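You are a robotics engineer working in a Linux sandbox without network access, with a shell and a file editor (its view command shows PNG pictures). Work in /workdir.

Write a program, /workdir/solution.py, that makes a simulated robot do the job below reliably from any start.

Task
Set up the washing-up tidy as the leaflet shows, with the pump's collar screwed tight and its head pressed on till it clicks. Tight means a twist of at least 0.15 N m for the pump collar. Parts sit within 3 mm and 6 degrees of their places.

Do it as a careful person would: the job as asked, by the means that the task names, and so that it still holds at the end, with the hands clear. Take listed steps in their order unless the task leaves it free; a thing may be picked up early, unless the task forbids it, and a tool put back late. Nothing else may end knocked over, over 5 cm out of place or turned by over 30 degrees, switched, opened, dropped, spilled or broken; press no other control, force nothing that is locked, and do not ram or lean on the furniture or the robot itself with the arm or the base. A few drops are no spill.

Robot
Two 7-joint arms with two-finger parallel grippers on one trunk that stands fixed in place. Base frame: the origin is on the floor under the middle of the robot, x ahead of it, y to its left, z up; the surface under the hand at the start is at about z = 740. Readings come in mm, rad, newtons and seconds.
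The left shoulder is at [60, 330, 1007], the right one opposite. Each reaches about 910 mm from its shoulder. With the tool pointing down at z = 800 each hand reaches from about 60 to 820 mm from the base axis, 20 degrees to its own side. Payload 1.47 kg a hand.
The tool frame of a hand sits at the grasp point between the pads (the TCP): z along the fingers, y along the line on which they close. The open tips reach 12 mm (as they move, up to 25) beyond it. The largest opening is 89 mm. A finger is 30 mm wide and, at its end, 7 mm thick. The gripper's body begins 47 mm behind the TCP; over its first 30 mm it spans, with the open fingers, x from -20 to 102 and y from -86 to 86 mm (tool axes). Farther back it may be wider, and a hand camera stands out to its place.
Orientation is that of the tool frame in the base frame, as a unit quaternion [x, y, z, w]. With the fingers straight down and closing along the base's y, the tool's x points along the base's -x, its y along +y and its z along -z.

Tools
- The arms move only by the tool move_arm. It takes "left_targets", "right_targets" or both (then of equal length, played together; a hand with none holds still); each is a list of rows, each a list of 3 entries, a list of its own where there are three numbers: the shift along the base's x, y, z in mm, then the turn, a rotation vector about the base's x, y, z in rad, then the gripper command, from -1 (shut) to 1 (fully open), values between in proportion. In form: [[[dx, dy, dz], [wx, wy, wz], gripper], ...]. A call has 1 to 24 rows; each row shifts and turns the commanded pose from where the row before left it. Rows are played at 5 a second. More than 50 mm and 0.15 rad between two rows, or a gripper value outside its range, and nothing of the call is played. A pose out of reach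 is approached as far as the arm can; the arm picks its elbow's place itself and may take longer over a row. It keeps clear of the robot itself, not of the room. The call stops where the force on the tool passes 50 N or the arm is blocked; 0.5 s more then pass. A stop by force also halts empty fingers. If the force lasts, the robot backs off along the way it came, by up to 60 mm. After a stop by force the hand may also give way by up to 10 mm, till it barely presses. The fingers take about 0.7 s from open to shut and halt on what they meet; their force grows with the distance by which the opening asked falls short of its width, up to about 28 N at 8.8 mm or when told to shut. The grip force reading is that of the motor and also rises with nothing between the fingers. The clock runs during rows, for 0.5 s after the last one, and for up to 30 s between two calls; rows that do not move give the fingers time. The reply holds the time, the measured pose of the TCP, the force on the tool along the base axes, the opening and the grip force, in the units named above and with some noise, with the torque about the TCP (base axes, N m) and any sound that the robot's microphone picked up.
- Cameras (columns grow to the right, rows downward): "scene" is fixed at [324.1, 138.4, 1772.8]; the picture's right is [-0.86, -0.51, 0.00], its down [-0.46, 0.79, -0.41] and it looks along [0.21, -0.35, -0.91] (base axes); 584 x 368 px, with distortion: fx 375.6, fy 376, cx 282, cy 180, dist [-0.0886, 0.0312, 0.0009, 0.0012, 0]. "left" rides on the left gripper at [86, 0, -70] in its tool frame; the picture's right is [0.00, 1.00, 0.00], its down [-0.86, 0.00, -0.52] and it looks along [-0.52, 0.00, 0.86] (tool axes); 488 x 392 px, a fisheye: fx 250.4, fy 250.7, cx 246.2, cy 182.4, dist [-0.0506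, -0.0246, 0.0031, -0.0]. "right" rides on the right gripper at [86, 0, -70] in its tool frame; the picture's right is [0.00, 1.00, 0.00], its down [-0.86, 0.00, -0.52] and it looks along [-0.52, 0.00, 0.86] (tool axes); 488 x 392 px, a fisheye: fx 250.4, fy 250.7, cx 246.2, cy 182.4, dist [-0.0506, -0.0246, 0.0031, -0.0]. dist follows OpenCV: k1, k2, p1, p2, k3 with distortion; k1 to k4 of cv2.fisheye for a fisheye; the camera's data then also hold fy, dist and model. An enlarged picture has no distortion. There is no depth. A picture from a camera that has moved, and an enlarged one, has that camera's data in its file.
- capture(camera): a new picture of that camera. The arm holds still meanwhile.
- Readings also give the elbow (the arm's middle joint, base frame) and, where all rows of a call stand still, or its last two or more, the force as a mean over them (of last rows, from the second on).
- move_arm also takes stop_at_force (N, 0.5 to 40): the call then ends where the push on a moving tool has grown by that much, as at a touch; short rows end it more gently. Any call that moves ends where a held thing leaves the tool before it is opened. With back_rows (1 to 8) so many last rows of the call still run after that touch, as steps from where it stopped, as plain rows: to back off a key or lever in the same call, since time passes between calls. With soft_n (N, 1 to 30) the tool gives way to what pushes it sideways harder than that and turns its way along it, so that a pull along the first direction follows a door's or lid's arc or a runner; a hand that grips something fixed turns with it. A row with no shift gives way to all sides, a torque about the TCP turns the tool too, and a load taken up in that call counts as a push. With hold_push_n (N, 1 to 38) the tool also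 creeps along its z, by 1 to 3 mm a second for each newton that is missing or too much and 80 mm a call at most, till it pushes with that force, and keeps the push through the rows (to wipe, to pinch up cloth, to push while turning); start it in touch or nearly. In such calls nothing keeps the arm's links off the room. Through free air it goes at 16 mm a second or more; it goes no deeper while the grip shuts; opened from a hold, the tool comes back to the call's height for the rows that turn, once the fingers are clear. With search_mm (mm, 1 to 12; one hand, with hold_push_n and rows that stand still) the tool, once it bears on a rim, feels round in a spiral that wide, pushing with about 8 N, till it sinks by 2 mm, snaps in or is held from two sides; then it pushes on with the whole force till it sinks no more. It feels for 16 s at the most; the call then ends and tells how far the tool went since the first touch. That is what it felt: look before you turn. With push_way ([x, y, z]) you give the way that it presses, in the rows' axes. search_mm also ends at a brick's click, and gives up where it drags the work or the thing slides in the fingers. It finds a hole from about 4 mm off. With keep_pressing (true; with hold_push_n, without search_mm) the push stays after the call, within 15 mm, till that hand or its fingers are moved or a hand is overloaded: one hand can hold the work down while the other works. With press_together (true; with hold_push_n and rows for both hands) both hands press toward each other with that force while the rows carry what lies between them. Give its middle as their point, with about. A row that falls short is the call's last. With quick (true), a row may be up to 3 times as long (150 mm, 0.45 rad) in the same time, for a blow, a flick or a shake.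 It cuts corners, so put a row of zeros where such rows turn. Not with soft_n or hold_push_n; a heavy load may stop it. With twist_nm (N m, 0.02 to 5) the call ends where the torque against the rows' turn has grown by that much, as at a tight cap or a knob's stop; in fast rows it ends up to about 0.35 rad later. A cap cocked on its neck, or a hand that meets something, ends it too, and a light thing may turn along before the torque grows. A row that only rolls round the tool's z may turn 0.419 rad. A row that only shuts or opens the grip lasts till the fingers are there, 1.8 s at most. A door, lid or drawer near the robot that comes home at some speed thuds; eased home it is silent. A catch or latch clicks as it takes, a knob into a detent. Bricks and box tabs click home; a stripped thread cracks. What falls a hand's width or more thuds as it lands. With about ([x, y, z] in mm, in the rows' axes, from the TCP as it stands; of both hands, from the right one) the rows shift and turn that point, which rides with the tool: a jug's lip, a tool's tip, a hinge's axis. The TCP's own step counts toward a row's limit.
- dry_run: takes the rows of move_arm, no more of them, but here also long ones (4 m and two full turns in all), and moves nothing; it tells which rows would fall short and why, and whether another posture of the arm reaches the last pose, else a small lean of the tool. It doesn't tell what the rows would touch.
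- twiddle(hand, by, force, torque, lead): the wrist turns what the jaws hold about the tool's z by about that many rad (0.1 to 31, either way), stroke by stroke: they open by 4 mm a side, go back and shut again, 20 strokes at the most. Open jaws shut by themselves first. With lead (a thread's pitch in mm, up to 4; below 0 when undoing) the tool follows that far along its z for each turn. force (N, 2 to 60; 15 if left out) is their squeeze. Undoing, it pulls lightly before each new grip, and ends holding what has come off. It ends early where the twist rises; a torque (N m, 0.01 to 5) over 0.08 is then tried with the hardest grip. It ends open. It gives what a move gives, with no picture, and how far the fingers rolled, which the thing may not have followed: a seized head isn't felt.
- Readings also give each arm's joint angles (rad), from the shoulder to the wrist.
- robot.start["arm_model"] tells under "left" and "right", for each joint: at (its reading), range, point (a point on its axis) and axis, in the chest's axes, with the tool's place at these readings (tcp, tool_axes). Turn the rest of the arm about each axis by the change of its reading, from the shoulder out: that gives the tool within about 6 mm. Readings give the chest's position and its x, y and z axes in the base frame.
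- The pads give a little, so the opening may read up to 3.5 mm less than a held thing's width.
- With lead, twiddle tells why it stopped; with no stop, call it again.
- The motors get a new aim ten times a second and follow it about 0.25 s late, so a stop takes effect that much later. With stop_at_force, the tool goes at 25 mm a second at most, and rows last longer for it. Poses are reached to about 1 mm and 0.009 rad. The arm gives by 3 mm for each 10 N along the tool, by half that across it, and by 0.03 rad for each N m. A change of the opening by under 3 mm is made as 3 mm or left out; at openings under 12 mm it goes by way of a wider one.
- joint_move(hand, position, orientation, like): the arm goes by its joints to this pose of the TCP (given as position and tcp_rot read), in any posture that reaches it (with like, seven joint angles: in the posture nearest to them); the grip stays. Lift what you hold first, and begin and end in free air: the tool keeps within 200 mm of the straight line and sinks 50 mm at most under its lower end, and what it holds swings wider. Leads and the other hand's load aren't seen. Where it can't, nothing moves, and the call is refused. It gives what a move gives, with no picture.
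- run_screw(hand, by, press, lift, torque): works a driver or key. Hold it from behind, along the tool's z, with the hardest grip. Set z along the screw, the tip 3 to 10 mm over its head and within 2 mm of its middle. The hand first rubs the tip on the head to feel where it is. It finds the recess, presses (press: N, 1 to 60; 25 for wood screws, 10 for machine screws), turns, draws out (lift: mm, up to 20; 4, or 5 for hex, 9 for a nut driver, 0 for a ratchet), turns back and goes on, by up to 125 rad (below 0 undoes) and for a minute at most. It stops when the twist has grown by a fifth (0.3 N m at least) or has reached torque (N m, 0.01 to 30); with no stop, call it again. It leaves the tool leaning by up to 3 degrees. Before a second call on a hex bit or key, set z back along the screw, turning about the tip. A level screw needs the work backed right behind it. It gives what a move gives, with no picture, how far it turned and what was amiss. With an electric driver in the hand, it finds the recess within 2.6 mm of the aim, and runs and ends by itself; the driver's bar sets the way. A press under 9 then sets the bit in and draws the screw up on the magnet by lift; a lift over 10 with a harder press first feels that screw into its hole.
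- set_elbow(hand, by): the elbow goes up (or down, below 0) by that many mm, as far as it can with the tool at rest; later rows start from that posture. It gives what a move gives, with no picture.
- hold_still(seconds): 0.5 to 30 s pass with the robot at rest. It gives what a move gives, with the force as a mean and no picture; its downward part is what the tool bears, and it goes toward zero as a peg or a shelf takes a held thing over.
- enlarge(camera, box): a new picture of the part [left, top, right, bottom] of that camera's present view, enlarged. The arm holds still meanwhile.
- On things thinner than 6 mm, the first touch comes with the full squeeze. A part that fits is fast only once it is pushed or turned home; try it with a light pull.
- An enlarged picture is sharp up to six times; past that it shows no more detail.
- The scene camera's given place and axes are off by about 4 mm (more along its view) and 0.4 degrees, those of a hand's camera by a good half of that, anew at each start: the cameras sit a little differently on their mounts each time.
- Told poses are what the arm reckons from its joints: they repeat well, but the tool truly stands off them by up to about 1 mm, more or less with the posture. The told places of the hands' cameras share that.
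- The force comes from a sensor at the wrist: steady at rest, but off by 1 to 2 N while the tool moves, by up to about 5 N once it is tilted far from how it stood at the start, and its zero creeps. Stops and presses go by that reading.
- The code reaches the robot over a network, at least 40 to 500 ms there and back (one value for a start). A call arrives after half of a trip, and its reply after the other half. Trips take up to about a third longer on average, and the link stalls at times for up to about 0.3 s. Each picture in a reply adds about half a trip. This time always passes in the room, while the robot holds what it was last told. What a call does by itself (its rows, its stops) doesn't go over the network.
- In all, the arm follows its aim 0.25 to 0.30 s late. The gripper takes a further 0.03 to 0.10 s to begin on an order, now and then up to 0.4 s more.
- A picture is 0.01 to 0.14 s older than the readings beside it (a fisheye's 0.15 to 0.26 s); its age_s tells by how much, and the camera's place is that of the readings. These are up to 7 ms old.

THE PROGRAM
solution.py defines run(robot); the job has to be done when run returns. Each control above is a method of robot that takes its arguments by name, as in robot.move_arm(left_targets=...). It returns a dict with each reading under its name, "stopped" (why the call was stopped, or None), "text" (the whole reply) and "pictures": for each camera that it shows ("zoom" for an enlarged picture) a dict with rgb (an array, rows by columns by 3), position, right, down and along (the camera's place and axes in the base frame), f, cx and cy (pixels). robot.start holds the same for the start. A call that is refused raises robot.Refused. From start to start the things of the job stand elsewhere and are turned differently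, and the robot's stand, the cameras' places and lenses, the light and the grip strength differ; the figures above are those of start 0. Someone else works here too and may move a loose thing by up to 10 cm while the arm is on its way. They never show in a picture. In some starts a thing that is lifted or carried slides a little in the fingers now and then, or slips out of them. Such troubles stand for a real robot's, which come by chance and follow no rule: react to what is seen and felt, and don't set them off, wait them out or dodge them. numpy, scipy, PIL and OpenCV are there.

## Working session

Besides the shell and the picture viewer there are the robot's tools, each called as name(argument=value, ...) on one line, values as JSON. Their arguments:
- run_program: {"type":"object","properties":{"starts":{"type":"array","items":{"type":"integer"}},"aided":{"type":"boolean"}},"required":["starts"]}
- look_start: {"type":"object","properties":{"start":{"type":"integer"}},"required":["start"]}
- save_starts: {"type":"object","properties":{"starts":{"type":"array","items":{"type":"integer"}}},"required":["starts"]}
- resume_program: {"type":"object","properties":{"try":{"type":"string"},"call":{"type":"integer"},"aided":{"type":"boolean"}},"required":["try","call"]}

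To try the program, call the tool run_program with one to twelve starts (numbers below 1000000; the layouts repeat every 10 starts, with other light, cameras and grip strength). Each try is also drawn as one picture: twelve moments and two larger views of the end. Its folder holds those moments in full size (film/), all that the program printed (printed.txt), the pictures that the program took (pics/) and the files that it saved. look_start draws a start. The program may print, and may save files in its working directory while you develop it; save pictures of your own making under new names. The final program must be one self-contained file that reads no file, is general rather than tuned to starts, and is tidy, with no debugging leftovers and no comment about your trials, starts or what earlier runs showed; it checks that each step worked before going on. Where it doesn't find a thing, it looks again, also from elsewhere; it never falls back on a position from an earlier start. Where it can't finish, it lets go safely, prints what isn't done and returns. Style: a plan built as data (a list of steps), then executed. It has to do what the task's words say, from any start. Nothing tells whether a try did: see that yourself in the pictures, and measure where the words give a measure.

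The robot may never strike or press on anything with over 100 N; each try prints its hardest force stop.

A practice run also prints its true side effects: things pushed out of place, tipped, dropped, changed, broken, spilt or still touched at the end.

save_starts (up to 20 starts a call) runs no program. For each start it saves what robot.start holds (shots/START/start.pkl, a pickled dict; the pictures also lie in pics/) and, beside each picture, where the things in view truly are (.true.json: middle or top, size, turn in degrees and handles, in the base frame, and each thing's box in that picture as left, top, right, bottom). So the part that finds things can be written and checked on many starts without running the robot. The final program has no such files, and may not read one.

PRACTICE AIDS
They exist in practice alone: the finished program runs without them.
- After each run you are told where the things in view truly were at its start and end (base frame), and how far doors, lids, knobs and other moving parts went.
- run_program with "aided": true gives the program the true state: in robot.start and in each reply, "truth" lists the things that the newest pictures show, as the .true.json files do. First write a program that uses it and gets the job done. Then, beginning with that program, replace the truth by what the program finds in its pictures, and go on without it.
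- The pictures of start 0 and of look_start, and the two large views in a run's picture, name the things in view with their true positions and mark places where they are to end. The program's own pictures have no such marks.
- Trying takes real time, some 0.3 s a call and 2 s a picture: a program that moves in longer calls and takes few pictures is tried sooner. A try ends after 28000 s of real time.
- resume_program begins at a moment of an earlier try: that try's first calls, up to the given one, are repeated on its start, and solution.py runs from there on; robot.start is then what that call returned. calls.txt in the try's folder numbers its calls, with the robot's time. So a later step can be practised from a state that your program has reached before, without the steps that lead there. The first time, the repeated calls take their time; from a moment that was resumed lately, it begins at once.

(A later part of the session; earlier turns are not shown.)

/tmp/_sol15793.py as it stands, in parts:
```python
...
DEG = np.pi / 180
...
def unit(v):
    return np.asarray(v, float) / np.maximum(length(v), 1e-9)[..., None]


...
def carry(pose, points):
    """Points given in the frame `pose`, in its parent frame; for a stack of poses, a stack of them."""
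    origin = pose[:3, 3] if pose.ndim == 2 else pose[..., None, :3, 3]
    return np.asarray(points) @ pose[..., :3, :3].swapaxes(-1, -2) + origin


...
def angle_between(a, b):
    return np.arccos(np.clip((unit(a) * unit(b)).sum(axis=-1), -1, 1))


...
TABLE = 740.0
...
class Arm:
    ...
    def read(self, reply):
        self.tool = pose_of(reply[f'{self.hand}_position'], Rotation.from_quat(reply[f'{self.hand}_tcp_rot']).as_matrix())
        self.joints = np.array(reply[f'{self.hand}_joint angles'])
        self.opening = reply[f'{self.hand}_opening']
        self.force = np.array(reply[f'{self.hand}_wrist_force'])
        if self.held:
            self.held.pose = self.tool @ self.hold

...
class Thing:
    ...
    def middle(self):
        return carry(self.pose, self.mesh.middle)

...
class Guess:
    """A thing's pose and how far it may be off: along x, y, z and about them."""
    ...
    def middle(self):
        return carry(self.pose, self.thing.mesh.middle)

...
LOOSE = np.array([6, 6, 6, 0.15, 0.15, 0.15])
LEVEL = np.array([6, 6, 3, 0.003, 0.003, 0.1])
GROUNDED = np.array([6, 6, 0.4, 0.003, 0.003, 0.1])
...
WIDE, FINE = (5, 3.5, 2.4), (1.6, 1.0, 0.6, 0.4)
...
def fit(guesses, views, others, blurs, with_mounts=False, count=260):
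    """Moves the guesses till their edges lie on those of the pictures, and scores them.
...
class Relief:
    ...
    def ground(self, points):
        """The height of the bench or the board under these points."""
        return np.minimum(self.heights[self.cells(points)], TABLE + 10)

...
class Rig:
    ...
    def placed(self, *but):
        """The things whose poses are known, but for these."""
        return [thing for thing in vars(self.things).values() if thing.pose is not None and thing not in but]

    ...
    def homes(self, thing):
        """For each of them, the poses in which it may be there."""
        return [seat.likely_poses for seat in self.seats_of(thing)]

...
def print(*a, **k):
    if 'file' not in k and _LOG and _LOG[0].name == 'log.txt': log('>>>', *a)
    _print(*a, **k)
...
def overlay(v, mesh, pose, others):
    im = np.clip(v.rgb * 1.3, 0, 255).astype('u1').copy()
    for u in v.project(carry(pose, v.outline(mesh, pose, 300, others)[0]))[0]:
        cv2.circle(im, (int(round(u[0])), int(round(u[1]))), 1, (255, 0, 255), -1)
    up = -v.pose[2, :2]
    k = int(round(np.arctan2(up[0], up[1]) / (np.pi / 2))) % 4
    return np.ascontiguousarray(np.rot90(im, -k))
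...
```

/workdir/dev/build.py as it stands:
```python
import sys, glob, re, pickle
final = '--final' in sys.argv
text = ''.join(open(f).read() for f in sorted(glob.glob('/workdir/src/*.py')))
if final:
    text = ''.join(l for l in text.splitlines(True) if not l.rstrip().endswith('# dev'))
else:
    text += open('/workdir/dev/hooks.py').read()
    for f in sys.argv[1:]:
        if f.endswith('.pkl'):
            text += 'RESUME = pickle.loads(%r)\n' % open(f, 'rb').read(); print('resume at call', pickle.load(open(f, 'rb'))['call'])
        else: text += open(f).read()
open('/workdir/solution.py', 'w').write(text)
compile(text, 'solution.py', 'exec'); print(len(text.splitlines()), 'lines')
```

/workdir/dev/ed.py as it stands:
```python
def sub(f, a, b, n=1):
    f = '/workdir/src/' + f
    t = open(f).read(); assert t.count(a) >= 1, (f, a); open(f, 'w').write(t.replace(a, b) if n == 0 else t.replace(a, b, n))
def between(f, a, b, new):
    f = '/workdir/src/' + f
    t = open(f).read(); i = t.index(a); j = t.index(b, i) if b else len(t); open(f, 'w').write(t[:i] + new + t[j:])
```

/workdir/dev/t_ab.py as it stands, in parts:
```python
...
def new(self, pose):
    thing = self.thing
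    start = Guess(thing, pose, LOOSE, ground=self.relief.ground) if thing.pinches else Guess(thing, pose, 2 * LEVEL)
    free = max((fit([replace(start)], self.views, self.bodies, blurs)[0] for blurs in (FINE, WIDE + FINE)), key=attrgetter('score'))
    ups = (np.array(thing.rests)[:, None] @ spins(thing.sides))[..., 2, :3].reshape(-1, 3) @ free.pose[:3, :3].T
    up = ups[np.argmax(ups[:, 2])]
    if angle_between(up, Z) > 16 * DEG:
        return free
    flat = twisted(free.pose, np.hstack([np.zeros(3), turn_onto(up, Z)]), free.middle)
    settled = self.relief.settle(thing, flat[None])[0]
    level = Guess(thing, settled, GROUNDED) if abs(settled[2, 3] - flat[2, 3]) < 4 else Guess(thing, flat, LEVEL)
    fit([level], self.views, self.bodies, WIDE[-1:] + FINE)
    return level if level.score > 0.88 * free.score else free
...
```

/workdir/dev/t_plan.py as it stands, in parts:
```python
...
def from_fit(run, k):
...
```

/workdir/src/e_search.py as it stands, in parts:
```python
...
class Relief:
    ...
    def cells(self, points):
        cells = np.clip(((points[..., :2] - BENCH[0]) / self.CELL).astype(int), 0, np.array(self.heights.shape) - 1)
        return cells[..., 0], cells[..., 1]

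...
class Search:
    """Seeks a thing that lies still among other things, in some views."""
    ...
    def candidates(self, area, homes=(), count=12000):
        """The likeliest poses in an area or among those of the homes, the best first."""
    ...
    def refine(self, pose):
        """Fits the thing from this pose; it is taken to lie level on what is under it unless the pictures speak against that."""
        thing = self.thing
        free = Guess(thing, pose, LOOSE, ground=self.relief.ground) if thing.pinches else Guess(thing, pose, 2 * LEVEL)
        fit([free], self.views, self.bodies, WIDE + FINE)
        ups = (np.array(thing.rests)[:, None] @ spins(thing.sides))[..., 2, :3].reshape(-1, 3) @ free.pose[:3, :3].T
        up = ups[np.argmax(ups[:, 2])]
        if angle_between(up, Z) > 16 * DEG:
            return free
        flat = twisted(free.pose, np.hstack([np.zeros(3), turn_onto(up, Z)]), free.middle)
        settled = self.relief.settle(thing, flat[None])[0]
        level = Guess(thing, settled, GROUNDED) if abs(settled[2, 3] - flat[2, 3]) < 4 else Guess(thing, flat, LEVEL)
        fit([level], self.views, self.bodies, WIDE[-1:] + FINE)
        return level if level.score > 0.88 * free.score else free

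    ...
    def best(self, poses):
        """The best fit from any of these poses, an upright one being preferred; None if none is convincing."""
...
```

```bash
cd /workdir && python3 - <<'E'
from PIL import Image
ims=[Image.open(f'runs/064_start70310/fits/{k:03d}.jpg') for k in (65,66,68,70)]
s=Image.new('RGB',(1300,650))
for k,i in enumerate(ims): s.paste(i.resize((650,325)),((k%2)*650,(k//2)*325))
s.save('/tmp/m.png')
E
grep -E "pump head mid|pump collar mid|seek pump head|  move|>>>" runs/064_start70310/log.txt | cut -c1-170 | head -40
```

```text
  seek pump head [([745.0, 75.0, 757.0], 0.23), ([752.0, 77.0, 750.0], 0.19), ([747.0, 74.0, 754.0], 0.18)]
   [13] pump head mid [747.3  76.3 752.1] tilt 0.0 yaw -24.1 score 0.75 C 0.68 [0.74 0.78] share [0.95 0.92] moved -1.0 {t8 s0.44 C0.47 g95 c0.88 | t48 s0.32 C0.18 g41 c0
   [14] pump collar mid [802.3 -93.  748.6] tilt 0.0 yaw -116.6 score 0.53 C 0.49 [0.57 0.5 ] share [1. 1.] moved -1.0 {t0 s0.57 C0.55 g141 c0.98 | t0 s0.55 C0.53 g132 c0
  move sponge cradle right cost 0.6 w 52 flaw 0.0 seat | tilt 0 az 42 cam -56 -> tilt 0 az 0 cam 90 at [547. -89. 759.] up [0. 0. 1.]
  move sponge cradle right cost 0.2 w 52 flaw 0.0 seat | tilt 0 az 62 cam -56 -> tilt 1 az 27 cam 90 at [547. -89. 759.] up [0. 0. 1.]
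  move brush dish right cost 2.0 w 54 flaw 0.5 seat | tilt 0 az -103 cam -68 -> tilt 0 az 0 cam 14 at [ 547. -170.  760.] up [0. 0. 1.]
  move brush dish right cost 0.5 w 54 flaw 0.5 seat | tilt 0 az 75 cam -68 -> tilt 1 az -115 cam 119 at [ 547. -170.  760.] up [0. 0. 1.]
  move palm brush right cost 11.0 w 34 flaw 1.0 seat | tilt 23 az -9 cam 2 -> tilt 90 az 119 cam 119 at [ 548. -170.  765.] up [0. 0. 1.]
  move palm brush right cost 7.8 w 34 flaw 1.0 seat | tilt 24 az -9 cam 1 -> tilt 94 az 104 cam -52 at [ 548. -170.  765.] up [0. 0. 1.]
  move flask left cost 0.5 w 52 flaw 0.0 seat | tilt 0 az 133 cam 14 -> tilt 0 az 0 cam -90 at [560.  -7. 759.] up [0. 0. 1.]
  move flask left cost 0.0 w 52 flaw 0.0 seat | tilt 0 az -173 cam 14 -> tilt 1 az 109 cam -90 at [560.  -7. 759.] up [0. 0. 1.]
  move pump barrel left cost 0.8 w 15 flaw 0.0 seat | tilt 0 az 141 cam -31 -> tilt 0 az 0 cam -106 at [562.  -7. 777.] up [0. 0. 1.]
  move pump barrel left cost 0.2 w 15 flaw 0.0 seat | tilt 0 az 120 cam -31 -> tilt 0 az 120 cam -106 at [562.  -7. 777.] up [0. 0. 1.]
  move pump collar right cost 4.1 w 36 flaw 0.7 seat | tilt 15 az 18 cam 18 -> tilt 15 az 44 cam 44 at [561.  -7. 868.] up [0. 0. 1.]
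   [45] pump collar mid [803.5 -91.1 748.7] tilt 0.1 yaw -163.3 score 0.62 C 0.52 [0.66 0.6 ] share [0.68 1.  ] moved 2.2 {t0 s0.64 C0.60 g147 c0.91 | t0 s0.62 C0.54 g141
   [46] pump collar mid [803.4 -90.9 773.2] tilt 1.7 yaw -170.0 score 0.66 C 0.54 [0.68 0.68] share [0.44 0.86] moved 0.9 
  move pump collar right cost 0.9 w 36 flaw 0.7 seat | tilt 15 az 17 cam 19 -> tilt 15 az -68 cam -60 at [561.  -7. 868.] up [0. 0. 1.]
   [47] pump collar mid [561.5  -7.3 933.3] tilt 2.2 yaw 119.6 score 0.73 C 0.61 [0.76 0.73] share [0.78 0.87] moved 1.3 
   [49] pump collar mid [559.7  -2.6 933.5] tilt 0.2 yaw 118.2 score 0.69 C 0.48 [0.69 0.71] share [0.77 0.87] moved 0.2 
   [51] pump collar mid [560.   -2.6 932.9] tilt 0.9 yaw 119.2 score 0.69 C 0.58 [0.73 0.68] share [0.78 0.87] moved 0.4 
   [53] pump collar mid [561.8  -4.9 888.5] tilt 14.6 yaw 119.5 score 0.63 C 0.61 [0.69 0.59] share [0.8  0.82] moved 1.4 
  move pump collar right cost 0.8 w 36 flaw 0.0 seat | tilt 7 az -69 cam -61 -> tilt 8 az -136 cam 44 at [562.  -5. 868.] up [0. 0. 1.]
   [55] pump collar mid [562.2  -4.5 887.3] tilt 9.5 yaw 57.2 score 0.62 C 0.58 [0.56 0.69] share [0.63 0.81] moved 1.4 {t10 s0.60 C0.52 g117 c0.77 | t10 s0.58 C0.54 g111
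   [56] pump collar mid [562.4  -4.5 933.2] tilt 10.3 yaw 117.7 score 0.72 C 0.72 [0.64 0.82] share [0.84 0.82] moved 0.6 
  move pump collar right cost 0.7 w 36 flaw 0.0 seat | tilt 2 az -19 cam -60 -> tilt 9 az -142 cam 44 at [562.  -5. 868.] up [0. 0. 1.]
   [57] pump collar mid [561.5  -4.5 932.1] tilt 0.6 yaw -137.2 score 0.77 C 0.74 [0.79 0.78] share [0.8  0.81] moved 0.8 
   [59] pump collar mid [560.7  -6.2 881.8] tilt 1.0 yaw -140.8 score 0.61 C 0.53 [0.59 0.65] share [0.49 0.68] moved 2.5 
   [61] pump collar mid [561.3  -6.8 882.8] tilt 2.0 yaw -133.8 score 0.64 C 0.52 [0.67 0.64] share [0.69 0.71] moved 1.3 
   [63] pump collar mid [561.4  -7.3 875.5] tilt 5.4 yaw -135.0 score 0.57 C 0.53 [0.63 0.53] share [0.7  0.66] moved 1.7 
  move pump head left cost 2.5 w 24 flaw 0.7 seat | tilt 0 az 100 cam 6 -> tilt 0 az 119 cam -61 at [561.  -7. 903.] up [0. 0. 1.]
   [65] pump head mid [747.6  74.3 756.4] tilt 0.1 yaw -24.1 score 0.79 C 0.68 [0.8  0.81] share [0.75 1.  ] moved 4.8 {t19 s0.48 C0.18 g97 c0.84 | t0 s0.78 C0.66 g199 c0
>>> press the pump head on till it clicks: the fingers missed the pump head
  seek pump head [([747.0, 75.0, 751.0], 0.33), ([745.0, 74.0, 760.0], 0.32), ([749.0, 73.0, 753.0], 0.32)]
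   [66] pump head mid [746.7  67.  760.8] tilt 0.0 yaw -26.0 score 0.73 C 0.44 [0.69 0.78] share [1. 1.] moved -1.0 {t100 s0.41 C0.14 g83 c0.83 | t0 s0.73 C0.43 g244 c0.9
  move pump head left cost 1.5 w 24 flaw 0.7 seat | tilt 7 az -26 cam -26 -> tilt 8 az -91 cam -91 at [561.  -7. 903.] up [0. 0. 1.]
   [67] pump head mid [747.8  71.6 756.9] tilt 0.0 yaw -26.3 score 0.77 C 0.65 [0.81 0.76] share [0.78 1.  ] moved 6.2 {t0 s0.73 C0.62 g190 c0.90 | t0 s0.51 C0.32 g109 c0
  move pump head left cost 1.0 w 24 flaw 0.7 seat | tilt 8 az -26 cam -26 -> tilt 8 az -91 cam -91 at [561.  -7. 903.] up [0. 0. 1.]
   [68] pump head mid [747.9  71.7 756.8] tilt 0.0 yaw -26.3 score 0.76 C 0.66 [0.81 0.75] share [0.73 1.  ] moved 0.1 {t0 s0.75 C0.66 g192 c0.88 | t4 s0.59 C0.37 g138 c0
>>> press the pump head on till it clicks: the fingers missed the pump head
  seek pump head [([755.0, 77.0, 751.0], 0.53), ([760.0, 79.0, 755.0], 0.36), ([756.0, 78.0, 750.0], 0.32)]
```

View /tmp/m.png

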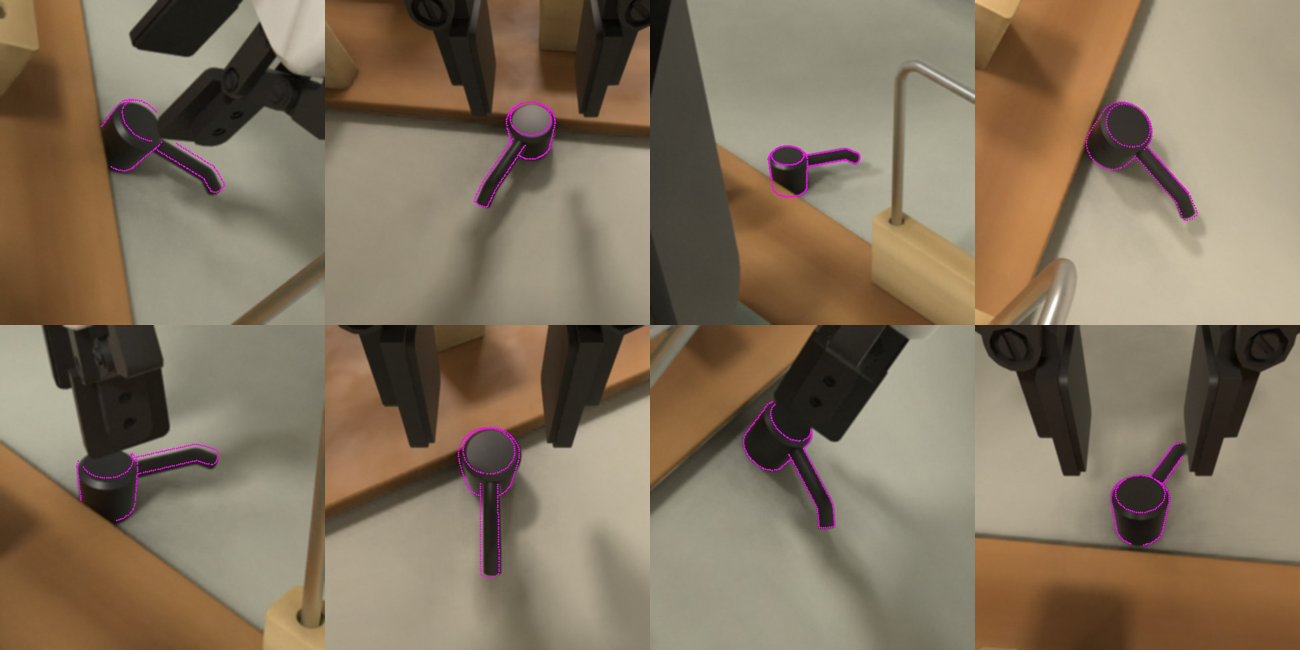

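```bash
cd /workdir && sed -n 1,75p src/e_search.py; grep -E "board mid" runs/064_start70310/log.txt | cut -c1-150; for f in runs/06[0234]*/log.txt; do n=$(echo $f | sed 's/.*start//; s/\/.*//'); echo -n "$((n%10)) "; grep -E "board mid" $f | tail -1 | cut -c10-70; done | sort | awk '{printf "%s | ", $0; if (NR%2==0) print ""}'
```

```text
# ---------------------------------------------------------------- searching pictures for a thing

BENCH = np.array([[250, -680], [1050, 680]])    # the corners of the area in which things are sought
BINS = 8                                        # edge directions that are told apart
UNBOUNDED = 5000                                # a depth beyond everything
ASPECTS = spread_ways(128)
CHANCE = np.random.default_rng(1)


def tones_of(rgb):
    """Colours as warmth, greenness and lightness, each on a log scale."""
    red, green, blue = np.moveaxis(np.log(rgb), -1, 0)
    return np.stack([red - blue, green - (red + blue) / 2, green], axis=-1)


@lru_cache(None)
def sketches(mesh):
    """For each aspect of a mesh: 40 edge points, the directions of those edges, and 12 points on its faces."""
    skin, normals = mesh.scatter(150)
    drawn = []
    for aspect in ASPECTS:
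        axes = rot(turn_onto(Z, -aspect))
        camera = Pinhole(pose_of(mesh.middle + (400 + mesh.radius) * aspect, axes), 500, (0, 0))
        points, ways, _ = camera.edge_points(mesh, np.eye(4), 160)
        facing = np.where(camera.hidden(skin, [(mesh, np.eye(4))]), -1, normals @ aspect)
        faces = skin[facing >= min(0.35, facing.max())]
        points, ways, faces = (each[np.linspace(0, len(each) - 1, count).astype(int)]
                               for each, count in ((points, 40), (ways, 40), (faces, 12)))
        drawn.append(np.vstack([points, points + ways, faces]))
    return np.array(drawn, np.float32)


class Relief:
    """The height of whatever is known to stand on the bench: of what can bear a thing, and of what is only in the way."""
    CELL = 3.0

    def __init__(self, things):
        self.heights, self.roofs = (np.full((np.ptp(BENCH, axis=0) / self.CELL).astype(int), level, np.float32) for level in (TABLE, 0))
        for thing in things:
            points = carry(thing.pose, thing.skin)
            np.maximum.at(self.heights if thing.bears else self.roofs, self.cells(points), np.float32(points[:, 2]))
        self.heights, self.roofs = (cv2.erode(cv2.dilate(each, np.ones((3, 3))), np.ones((5, 5))) for each in (self.heights, self.roofs))

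    def cells(self, points):
        cells = np.clip(((points[..., :2] - BENCH[0]) / self.CELL).astype(int), 0, np.array(self.heights.shape) - 1)
        return cells[..., 0], cells[..., 1]

    def ground(self, points):
        """The height of the bench or the board under these points."""
        return np.minimum(self.heights[self.cells(points)], TABLE + 10)

    def admits(self, thing, poses):
        """Which poses leave the thing in front of what is only in the way."""
        points = carry(poses, thing.balls[::6, :3])
        return (points[..., 2] > self.roofs[self.cells(points)] - 8).all(axis=-1)

    def settle(self, thing, poses):
        """The poses raised or lowered till the thing touches what is under it."""
        points = carry(poses, thing.feet)
        return shifted(poses, np.outer((self.heights[self.cells(points)] - points[..., 2]).max(axis=1), Z))


class Evidence:
    """What one view tells of a thing: where edges run, where its colour shows, and how far the sight is free."""

    def __init__(self, view, thing, others):
        self.view, self.thing, self.maps = view, thing, {}
        self.scale = float(view.f * max(-view.pose[2, 2], 0.4) / (view.eye[2] - TABLE - 20))
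        self.free, self.distances = self.free_depths(others), self.edge_distances(others)
        off = (tones_of((view.rgb + 3) / view.arm.white) - tones_of(thing.colour)) / (0.18, 0.06, 0.5)
        self.tint = cv2.dilate(np.float32(1 / (1 + ((off ** 2).sum(axis=2) / 3) ** 2)), self.disc(1))

    def disc(self, radius):
   [0] board mid [587.3 -89.9 762.7] tilt 0.6 yaw -89.9 score 0.62 C 0.59 [0.63 0.63] share [0.9 1. ] moved -1.0 
   [4] board mid [587.8 -89.7 767. ] tilt 0.2 yaw -90.5 score 0.57 C 0.46 [0.82 0.53 0.57 0.61 0.34 0.68] share [0.33 0.42 0.64 0.91 0.58 0.49] moved 
0 ard mid [584.8 -90.5 766.8] tilt 0.1 yaw -90.6 score 0.53 C 0 | 0 ard mid [585.1 -90.6 766.3] tilt 0.1 yaw -89.8 score 0.67 C 0 | 
0 ard mid [585.6 -89.4 766.8] tilt 0.1 yaw -89.9 score 0.60 C 0 | 0 ard mid [585.6 -89.5 766.3] tilt 0.2 yaw -89.8 score 0.65 C 0 | 
0 ard mid [587.8 -89.7 767. ] tilt 0.2 yaw -90.5 score 0.57 C 0 | 1 ard mid [584.8   9.9 766.3] tilt 0.2 yaw -90.1 score 0.68 C 0 | 
1 ard mid [584.9  10.  766. ] tilt 0.1 yaw -90.0 score 0.61 C 0 | 1 ard mid [585.4  10.8 766.2] tilt 0.1 yaw -90.1 score 0.60 C 0 | 
1 ard mid [585.7  10.2 766.2] tilt 0.2 yaw -90.1 score 0.61 C 0 | 2 ard mid [582.6 -89.  766.7] tilt 0.2 yaw -90.2 score 0.49 C 0 | 
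2 ard mid [584.8 -90.1 766. ] tilt 0.2 yaw -90.1 score 0.65 C 0 | 2 ard mid [585.5 -90.4 766.8] tilt 0.1 yaw -89.8 score 0.63 C 0 | 
2 ard mid [585.8 -89.5 767. ] tilt 0.2 yaw -89.7 score 0.64 C 0 | 2 ard mid [585.9 -89.4 767.1] tilt 0.2 yaw -90.0 score 0.63 C 0 | 
3 ard mid [584.2 -39.5 766.9] tilt 0.2 yaw -89.8 score 0.57 C 0 | 3 ard mid [585.  -40.3 766.9] tilt 0.4 yaw -89.9 score 0.50 C 0 | 
3 ard mid [585.7 -39.5 766.4] tilt 0.2 yaw -90.0 score 0.61 C 0 | 3 ard mid [585.8 -38.6 766.9] tilt 0.3 yaw -89.8 score 0.62 C 0 | 
4 ard mid [584.9  10.1 766.1] tilt 0.0 yaw -89.9 score 0.61 C 0 | 4 ard mid [584.9  10.7 765.9] tilt 0.0 yaw -90.1 score 0.60 C 0 | 
4 ard mid [586.2  10.4 766.2] tilt 0.1 yaw -89.9 score 0.62 C 0 | 4 ard mid [586.5  11.  766. ] tilt 0.2 yaw -90.0 score 0.61 C 0 | 
5 ard mid [634.2 -89.9 766.2] tilt 0.3 yaw -90.3 score 0.63 C 0 | 5 ard mid [634.7 -89.4 767.2] tilt 0.1 yaw -90.0 score 0.70 C 0 | 
5 ard mid [634.9 -88.9 766.9] tilt 0.2 yaw -90.0 score 0.69 C 0 | 5 ard mid [635.2 -90.9 766.3] tilt 0.2 yaw -90.2 score 0.65 C 0 | 
5 ard mid [635.4 -88.5 766.4] tilt 0.2 yaw -90.2 score 0.65 C 0 | 5 ard mid [636.3 -87.9 767.5] tilt 0.3 yaw -90.2 score 0.65 C 0 | 
6 ard mid [584.3  60.4 766.6] tilt 0.2 yaw -90.3 score 0.59 C 0 | 6 ard mid [584.5  62.  766.6] tilt 0.3 yaw -90.2 score 0.59 C 0 | 
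6 ard mid [584.9  61.  766.4] tilt 0.2 yaw -90.1 score 0.64 C 0 | 6 ard mid [585.   60.1 766.8] tilt 0.0 yaw -90.1 score 0.61 C 0 | 
7 ard mid [584.7 -39.3 767.2] tilt 0.2 yaw -90.2 score 0.55 C 0 | 7 ard mid [584.8 -40.5 766.9] tilt 0.3 yaw -89.9 score 0.63 C 0 | 
7 ard mid [586.1 -39.6 766.8] tilt 0.1 yaw -90.3 score 0.57 C 0 | 7 ard mid [586.3 -39.4 766.6] tilt 0.3 yaw -89.9 score 0.63 C 0 | 
8 ard mid [ 584.1 -139.6  766.9] tilt 0.2 yaw -90.2 score 0.62  | 8 ard mid [ 585.4 -139.9  765.7] tilt 0.2 yaw -89.9 score 0.62  | 
8 ard mid [ 585.8 -140.4  766.6] tilt 0.0 yaw -89.9 score 0.60  | 8 ard mid [ 586.  -138.3  766.8] tilt 0.2 yaw -89.7 score 0.65  | 
8 ard mid [ 586.8 -140.1  766.2] tilt 0.1 yaw -89.9 score 0.66  | 8 ard mid [ 587.3 -139.1  766.5] tilt 0.2 yaw -89.9 score 0.58  | 
9 ard mid [585.3  10.4 766.6] tilt 0.2 yaw -89.9 score 0.63 C 0 | 9 ard mid [585.8  11.1 766.8] tilt 0.1 yaw -90.1 score 0.63 C 0 | 
9 ard mid [585.9  10.1 766.3] tilt 0.1 yaw -90.0 score 0.61 C 0 | 9 ard mid [586.3  12.  766.2] tilt 0.1 yaw -89.8 score 0.62 C 0 | 
```

```bash
cd /workdir && export OMP_NUM_THREADS=1 OPENBLAS_NUM_THREADS=1 && python3 - <<'E'
exec(open('dev/ed.py').read())
sub('e_search.py','''for each in (self.heights, self.roofs))

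''','''for each in (self.heights, self.roofs))
        self.floors = cv2.erode(np.minimum(self.heights, TABLE + 10), np.ones((5, 5)))

''')
sub('e_search.py','''        """The height of the bench or the board under these points."""
        return np.minimum(self.heights[self.cells(points)], TABLE + 10)
''','''        """The height of the bench or the board under these points; near the board's edge, that of the bench."""
        return self.floors[self.cells(points)]
''')
sub('e_search.py','''        free = Guess(thing, pose, LOOSE, ground=self.relief.ground) if thing.pinches else Guess(thing, pose, 2 * LEVEL)
        fit([free], self.views, self.bodies, WIDE + FINE)
''','''        start = Guess(thing, pose, LOOSE, ground=self.relief.ground) if thing.pinches else Guess(thing, pose, 2 * LEVEL)
        free = max((fit([replace(start)], self.views, self.bodies, blurs)[0] for blurs in (FINE, WIDE + FINE)), key=attrgetter('score'))
''')
E
python3 dev/build.py; cat > dev/t_edge.py <<'E'
exec(open('/workdir/dev/t_seq.py').read())
for k in (13,65,66,67,68,69,70):
    rig,thing,pose,views=from_fit('064_start70310',k)
    s=Search(thing,views,rig.placed(thing)); start=thing.pose if thing.pose is not None else pose
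    rivals=s.candidates(carry(start, thing.mesh.middle)[:2] + [[-30], [30]], rig.homes(thing), 2400)
    s.best([start]+rivals[:4])
E
python3 dev/t_edge.py | cut -c1-130; awk '/^STEP 6/,/^STEP 7/' runs/064_start70310/log.txt | cut -c1-150 | sed -n 6,40p
```

```text
2419 lines
   [0] pump head mid [747.3  76.3 752.1] tilt 0.0 yaw -24.1 score 0.75 C 0.68 [0.74 0.79] share [0.95 0.92] moved -1.0 {t0 s0.76 C
   [1] pump head mid [747.7  74.7 753.9] tilt 0.1 yaw -24.2 score 0.81 C 0.76 [0.81 0.84] share [0.77 1.  ] moved 2.5 {t0 s0.83 C0
   [2] pump head mid [746.7  67.  760.8] tilt 0.0 yaw -26.0 score 0.72 C 0.43 [0.69 0.78] share [1. 1.] moved -1.0 {t0 s0.73 C0.43
   [3] pump head mid [748.1  72.5 754.1] tilt 0.0 yaw -26.3 score 0.82 C 0.78 [0.82 0.84] share [0.78 1.  ] moved 8.8 {t0 s0.83 C0
   [4] pump head mid [748.1  72.6 753.9] tilt 0.0 yaw -26.3 score 0.82 C 0.78 [0.82 0.85] share [0.74 1.  ] moved 3.1 {t0 s0.82 C0
   [5] pump head mid [756.7  77.5 751.7] tilt 0.0 yaw -24.2 score 0.79 C 0.71 [0.81 0.8 ] share [1. 1.] moved -1.0 {t0 s0.80 C0.74
   [6] pump head mid [756.3  77.4 751.7] tilt 0.1 yaw -23.9 score 0.83 C 0.74 [0.92 0.76] share [0.86 0.9 ] moved 0.5 {t0 s0.84 C0
  move pump collar right cost 0.9 w 36 flaw 0.7 seat | tilt 15 az 17 cam 19 -> tilt 15 az -68 cam -60 at [561.  -7. 868.] up [0. 0. 1.]
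   [47] pump collar mid [561.5  -7.3 933.3] tilt 2.2 yaw 119.6 score 0.73 C 0.61 [0.76 0.73] share [0.78 0.87] moved 1.3 
   [48] pump barrel mid [560.1  -2.6 846.4] tilt 0.0 yaw 74.1 score 0.59 C 0.72 [0.83 0.2 ] share [0.55 0.29] moved 3.9 
   miss [ -1.1   4.7 -54.5   0.4  -2.2   0. ]
   [49] pump collar mid [559.7  -2.6 933.5] tilt 0.2 yaw 118.2 score 0.69 C 0.48 [0.69 0.71] share [0.77 0.87] moved 0.2 
   [50] pump barrel mid [560.1  -2.9 846.2] tilt 0.0 yaw 75.4 score 0.56 C 0.67 [0.81 0.25] share [0.53 0.37] moved 0.3 
   miss [  0.4  -0.3 -54.8   0.1  -0.1  -0. ]
   ! call 300 t 529 move_arm 6 stopped in row 16 (right hand): the force on the tool changed by as much as was asked; the commanded pose now lies on t
   bears at [ 0.8  0.2 11.8  0.2 -0.3  0.1] force [ 0.4  0.3 -0.2]
   ! call 301 t 530 move_arm 6 stopped in row 3 (right hand): the force on the tool changed by as much as was asked; the commanded pose now lies on th
   bears at [ 0.   0.  11.8  0.2 -0.3 -0.1] force [ 0.4  0.2 -0.2]
   ! call 302 t 532 move_arm 6 stopped in row 3 (right hand): the force on the tool changed by as much as was asked; the commanded pose now lies on th
   bears at [ 0.2  0.1 11.6 -0.2  0.   0. ] force [ 0.5  0.1 -0.5]
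   [51] pump collar mid [560.   -2.6 932.9] tilt 0.9 yaw 119.2 score 0.69 C 0.58 [0.73 0.68] share [0.78 0.87] moved 0.4 
   [52] pump barrel mid [560.5  -1.9 846.3] tilt 0.0 yaw 73.1 score 0.56 C 0.64 [0.8  0.25] share [0.53 0.35] moved 1.0 
   miss [  0.5   0.7 -54.    0.8  -0.3  -0. ]
   ! call 310 t 545 move_arm 6 stopped in row 16 (right hand): the force on the tool changed by as much as was asked; the commanded pose now lies on t
   bears at [-0.1  0.2 11.8 -0.2  0.3 -0.1] force [ 0.6  0.3 -0.1]
   ! call 311 t 546 move_arm 6 stopped in row 3 (right hand): the force on the tool changed by as much as was asked; the commanded pose now lies on th
   bears at [ 0.   0.1 11.8 -0.2  0.3 -0.1] force [0.3 0.1 0. ]
   ! call 312 t 548 move_arm 6 stopped in row 3 (right hand): the force on the tool changed by as much as was asked; the commanded pose now lies on th
   bears at [-0.3 -0.1 11.9  0.1 -0.1  0.4] force [ 0.6  0.2 -0.3]
   ! call 315 t 555 move_arm 6 stopped in row 16 (right hand): the force on the tool changed by as much as was asked; the commanded pose now lies on t
   bears at [ 0.2  0.  11.9 -0.2  0.3 -0.1] force [0.4 0.3 0. ]
   ! call 316 t 556 move_arm 6 stopped in row 3 (right hand): the force on the tool changed by as much as was asked; the commanded pose now lies on th
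   bears at [ 0.   0.1 12.   0.2 -0.1 -0.1] force [0.5 0.2 0. ]
   ! call 317 t 558 move_arm 6 stopped in row 3 (right hand): the force on the tool changed by as much as was asked; the commanded pose now lies on th
   bears at [ 0.1  0.  12.   0.1 -0.2 -0.1] force [ 0.4  0.2 -0.1]
   ! call 320 t 564 move_arm 6 stopped in row 11 (right hand): the force on the tool changed by as much as was asked; the commanded pose now lies on t
   bears at [ 0.4  0.8 28.1  0.  -0.1 -0.2] force [0.  0.2 0.1]
   ! call 321 t 566 move_arm 6 stopped in row 4 (right hand): the force on the tool changed by as much as was asked; the commanded pose now lies on th
   bears at [-0.1  0.  28.   0.  -0.1 -0.2] force [0.  0.2 0.2]
   ! call 322 t 567 move_arm 6 stopped in row 4 (right hand): the force on the tool changed by as much as was asked; the commanded pose now lies on th
   bears at [ 0.   0.  28.   0.  -0.1 -0.2] force [0.1 0.2 0.3]
   ! call 325 t 574 move_arm 6 stopped in row 16 (right hand): the force on the tool changed by as much as was asked; the commanded pose now lies on t
```

```bash
cd /workdir && export OMP_NUM_THREADS=1 OPENBLAS_NUM_THREADS=1 && cat > dev/t_edge.py <<'E'
exec(open('/workdir/dev/t_seq.py').read())
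from PIL import Image
ims=[]
for k in (65,66,67):
    rig,thing,pose,views=from_fit('064_start70310',k)
    s=Search(thing,views,rig.placed(thing))
    print('eyes',[(v.arm.hand,(unit(v.eye-carry(pose,thing.mesh.middle))).round(2).tolist()) for v in views])
    start=pose.copy(); start[2,3]=740; start[1,3]+=5*(k==66)
    print('ground',s.relief.ground(carry(start,thing.feet)).max(), s.relief.heights[s.relief.cells(carry(start,thing.feet))].max())
    for name,g in (('loose',Guess(thing,start,LOOSE)),('loose+g',Guess(thing,start,LOOSE,ground=s.relief.ground)),('grounded',Guess(thing,start,GROUNDED))):
        fit([g],views,s.bodies,WIDE+FINE); print(k,name,g.middle.round(1),'tilt %.1f'%(angle_between(g.pose[:3,2],Z)/DEG),g.scores.round(2),g.shares.round(2),round(g.gain),[(v.pose-v.told@v.arm.mount)[:3,3].round(1).tolist() for v in views])
    ims.append(np.hstack([overlay(v,*g.body,s.bodies) for v in views]))
Image.fromarray(np.vstack(ims)).resize((800,1200)).save('/tmp/m.png')
E
python3 dev/t_edge.py | cut -c1-170; grep mount runs/064_start70310/log.txt
```

```text
eyes [('right', [-0.54, -0.52, 0.66]), ('left', [0.48, 0.11, 0.87])]
ground 740.0 749.3475
65 loose [747.7  74.7 753.8] tilt 0.3 [0.84 0.85] [0.77 1.  ] 220 [[-0.0, -0.2, -0.2], [0.0, 0.2, 0.1]]
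65 loose+g [747.7  74.7 753.8] tilt 0.3 [0.84 0.85] [0.77 1.  ] 220 [[-0.0, -0.2, -0.2], [0.0, 0.2, 0.1]]
65 grounded [747.8  75.1 751.9] tilt 0.1 [0.81 0.86] [0.78 1.  ] 217 [[-0.6, -0.7, -1.1], [0.6, 0.7, -0.8]]
eyes [('right', [-0.56, -0.61, 0.56]), ('left', [-0.22, -0.5, 0.84])]
ground 740.0 749.3608
66 loose [746.2  66.3 761.8] tilt 0.4 [0.7  0.76] [1. 1.] 232 [[-0.9, 0.3, -0.4], [0.9, -0.2, 0.3]]
66 loose+g [746.2  66.3 761.8] tilt 0.4 [0.7  0.76] [1. 1.] 232 [[-0.9, 0.3, -0.4], [0.9, -0.2, 0.3]]
66 grounded [747.7  73.8 751.3] tilt 0.0 [0.17 0.81] [0.86 0.94] 140 [[-0.0, -0.6, -0.7], [0.0, 0.6, 0.1]]
eyes [('right', [-0.54, -0.52, 0.66]), ('left', [0.3, -0.2, 0.93])]
ground 740.0 749.3475
67 loose [748.   72.5 754. ] tilt 0.2 [0.82 0.86] [0.79 1.  ] 228 [[-0.2, -0.0, -0.2], [0.2, -0.0, 0.2]]
67 loose+g [748.   72.5 754. ] tilt 0.2 [0.82 0.86] [0.79 1.  ] 228 [[-0.2, -0.0, -0.2], [0.2, -0.0, 0.2]]
67 grounded [748.3  73.2 751.8] tilt 0.0 [0.8  0.84] [0.78 1.  ] 219 [[-0.9, -0.3, -1.2], [0.9, 0.3, -0.7]]
   mount [ 2.03  2.46 -1.26  0.11 -0.29  0.47]
   mount [-1.8  -2.97 -7.42 -0.26 -0.16  0.57]
```

```bash
cd /workdir && ls && ls runs | tail -20 && wc -l src/*.py && diff -r old/src_b src
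```

```text
__pycache__
dev
old
pics
runs
shots
solution.py
src
start0
063_start187
063_start188
063_start189
063_start190
063_start191
063_start192
063_start195
063_start198
064_start120458
064_start28774
064_start3347
064_start41871
064_start4465
064_start515
064_start630213
064_start70310
064_start77729
064_start880096
064_start9052
064_start90918
   196 src/a_geometry.py
   149 src/b_body.py
   274 src/c_things.py
   283 src/d_vision.py
   232 src/e_search.py
   334 src/f_room.py
   188 src/g_rig.py
   240 src/h_sight.py
   443 src/j_job.py
  2339 total
diff -r old/src_b/c_things.py src/c_things.py
51c51
<         self.misses = []        # the grips with which the fingers have missed it
---
>         self.misses = []        # the grips that have failed on it
101c101
<         """An extra cost for those grips that are like one that has missed."""
---
>         """An extra cost for those grips that are like one that has failed."""
diff -r old/src_b/e_search.py src/e_search.py
44a45
>         self.floors = cv2.erode(np.minimum(self.heights, TABLE + 10), np.ones((5, 5)))
51,52c52,53
<         """The height of the bench or the board under these points."""
<         return np.minimum(self.heights[self.cells(points)], TABLE + 10)
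---
>         """The height of the bench or the board under these points; near the board's edge, that of the bench."""
>         return self.floors[self.cells(points)]
206,207c207,208
<         free = Guess(thing, pose, LOOSE, ground=self.relief.ground) if thing.pinches else Guess(thing, pose, 2 * LEVEL)
<         fit([free], self.views, self.bodies, WIDE + FINE)
---
>         start = Guess(thing, pose, LOOSE, ground=self.relief.ground) if thing.pinches else Guess(thing, pose, 2 * LEVEL)
>         free = max((fit([replace(start)], self.views, self.bodies, blurs)[0] for blurs in (FINE, WIDE + FINE)), key=attrgetter('score'))
diff -r old/src_b/g_rig.py src/g_rig.py
20a21,24
> class NoRoute(Setback):
>     """An arm finds no free way to a pose."""
> 
> 
140c144
<                 raise Setback(f'the {arm.hand} arm has no free way back')
---
>                 raise NoRoute(f'the {arm.hand} arm has no free way back')
154c158
<             raise Setback(f'the {arm.hand} arm has no free way there')
---
>             raise NoRoute(f'the {arm.hand} arm has no free way there')
diff -r old/src_b/j_job.py src/j_job.py
205,208c205,212
<     if move.kind == 'drag':
<         drag(rig, seat.part, move)
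<         return False
<     return pick_up(rig, seat.part, move) and deliver(rig, seat, direct)
---
>     try:
>         if move.kind == 'drag':
>             drag(rig, seat.part, move)
>             return False
>         return pick_up(rig, seat.part, move) and deliver(rig, seat, direct)
>     except NoRoute:
>         seat.part.misses.append(move.grip)
>         raise
```

```bash
cd /workdir && grep -h "mount" runs/06[234]*/log.txt | head -90
```

```text
   mount [ 0.86  1.87 -2.83  0.13 -0.23  0.45]
   mount [-1.39  0.94 -2.48 -0.43  0.13  0.47]
   mount [-0.64  2.07  2.66  0.2  -0.24  0.16]
   mount [ 2.59  1.48 -1.05  0.24  0.07 -0.25]
   mount [ 0.31 -0.49 -2.1  -0.14  0.28 -0.23]
   mount [-0.66 -0.35 -0.   -0.35 -0.07 -0.13]
   mount [-3.61  0.98  0.53  0.09  0.08  0.21]
   mount [ 0.16  0.89 -3.03 -0.18  0.19  0.09]
   mount [-0.25  2.22  3.08 -0.02 -0.19 -0.02]
   mount [-0.87 -0.61  0.51  0.08  0.1  -0.18]
   mount [ 2.06  2.73 -0.43 -0.15 -0.25  0.1 ]
   mount [-0.41  0.25  0.96 -0.13  0.09  0.38]
   mount [ 0.26  0.34 -5.98 -0.03 -0.07  0.16]
   mount [-0.29  0.01 -2.43  0.33 -0.03  0.48]
   mount [ 3.18 -0.71 -6.45 -0.28 -0.27  0.13]
   mount [-0.14 -1.08 -5.82 -0.28  0.09  0.25]
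   mount [ 1.4  -2.27 -6.63 -0.49  0.22 -0.01]
   mount [-0.01  1.73 -3.34  0.06  0.03 -0.27]
   mount [ 0.04  2.03 -9.88  0.03  0.13  0.5 ]
   mount [-0.92  0.51 -1.24 -0.18  0.08 -0.09]
   mount [ 0.42  2.82 -3.59  0.1   0.06 -0.08]
   mount [-0.8   2.27  3.5  -0.11  0.18  0.02]
   mount [-0.64  0.52 -1.2  -0.3  -0.16  0.14]
   mount [-0.71  2.42 -0.5   0.05  0.24  0.31]
   mount [-3.3   1.42  4.07  0.05 -0.04 -0.16]
   mount [ 0.66  0.77 -0.7  -0.18 -0.06 -0.3 ]
   mount [ 1.19 -1.67  2.11 -0.19  0.04 -0.12]
   mount [-1.44 -2.4  -3.78 -0.07  0.4  -0.22]
   mount [-0.87  2.91  1.1   0.38 -0.19  0.03]
   mount [-2.07  0.18 -1.68  0.14  0.06 -0.23]
   mount [-1.23  3.15 -1.56 -0.17 -0.18  0.01]
   mount [-1.28 -0.5   5.39 -0.09 -0.04  0.21]
   mount [-1.57  0.9  -0.59  0.16  0.1  -0.22]
   mount [-1.75 -0.58 -2.99  0.01 -0.06  0.11]
   mount [-0.27  0.2  -1.7  -0.11 -0.18  0.28]
   mount [-2.19 -0.67 -1.98 -0.19  0.08  0.25]
   mount [-2.08  2.52  1.16  0.16  0.04  0.18]
   mount [ 3.42 -1.22  0.82  0.16  0.24  0.12]
   mount [-0.71  1.06  0.27 -0.13 -0.1   0.06]
   mount [ 0.67 -0.56  0.45  0.23  0.13  0.1 ]
   mount [ 3.26  0.82 -0.53  0.33 -0.04 -0.12]
   mount [ 0.99  0.51 -0.42  0.13 -0.22 -0.1 ]
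   mount [-1.35 -1.37  0.44 -0.13  0.18  0.05]
   mount [-1.07  1.01 -2.2  -0.09  0.09  0.14]
   mount [ 1.75  0.81 -0.73  0.08 -0.6   0.3 ]
   mount [-0.48 -0.46 -2.53  0.12 -0.09  0.11]
   mount [-1.29  1.47 -1.62  0.17  0.1   0.  ]
   mount [ 2.05 -0.65 -4.76 -0.03  0.04 -0.02]
   mount [-1.25  0.86 -7.05  0.05 -0.07  0.17]
   mount [-3.2   1.39  0.64  0.36  0.01 -0.38]
   mount [ 1.67 -0.21  0.75  0.24  0.28  0.03]
   mount [ 1.15 -1.08  4.37  0.06 -0.06  0.17]
   mount [ 1.5   2.44 -3.32  0.07 -0.24  0.32]
   mount [-0.88 -0.64  0.03 -0.08  0.06  0.5 ]
   mount [ 1.68  2.95 -0.    0.38 -0.15  0.21]
   mount [-0.95  1.11 -1.08  0.03  0.08  0.03]
   mount [ 3.25 -0.32 -4.49 -0.22  0.03  0.1 ]
   mount [ 0.37 -1.44 -7.33  0.17  0.11  0.14]
   mount [ 2.45  0.7  -6.72  0.19 -0.04  0.51]
   mount [-3.   -1.45 -0.76  0.02 -0.12  0.26]
   mount [ 0.33 -1.54 -0.52 -0.36 -0.03 -0.14]
   mount [ 0.59 -0.31 -8.29  0.1   0.47 -0.11]
   mount [ 2.03  2.46 -1.26  0.11 -0.29  0.47]
   mount [-1.8  -2.97 -7.42 -0.26 -0.16  0.57]
   mount [-1.71  3.24 -3.4   0.17  0.11 -0.1 ]
   mount [-0.27  1.18  2.48 -0.2  -0.12  0.25]
   mount [ 0.2  -0.31 -1.04 -0.12  0.02  0.02]
   mount [-1.61  2.79 -1.77 -0.11 -0.05  0.14]
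   mount [ 1.51  1.65 -7.34 -0.01 -0.17  0.6 ]
   mount [-0.56 -1.73 -1.05 -0.26 -0.13  0.47]
   mount [-3.03  1.13 -1.9   0.07  0.01 -0.02]
   mount [ 0.81  0.45  4.12  0.05  0.34 -0.22]
```

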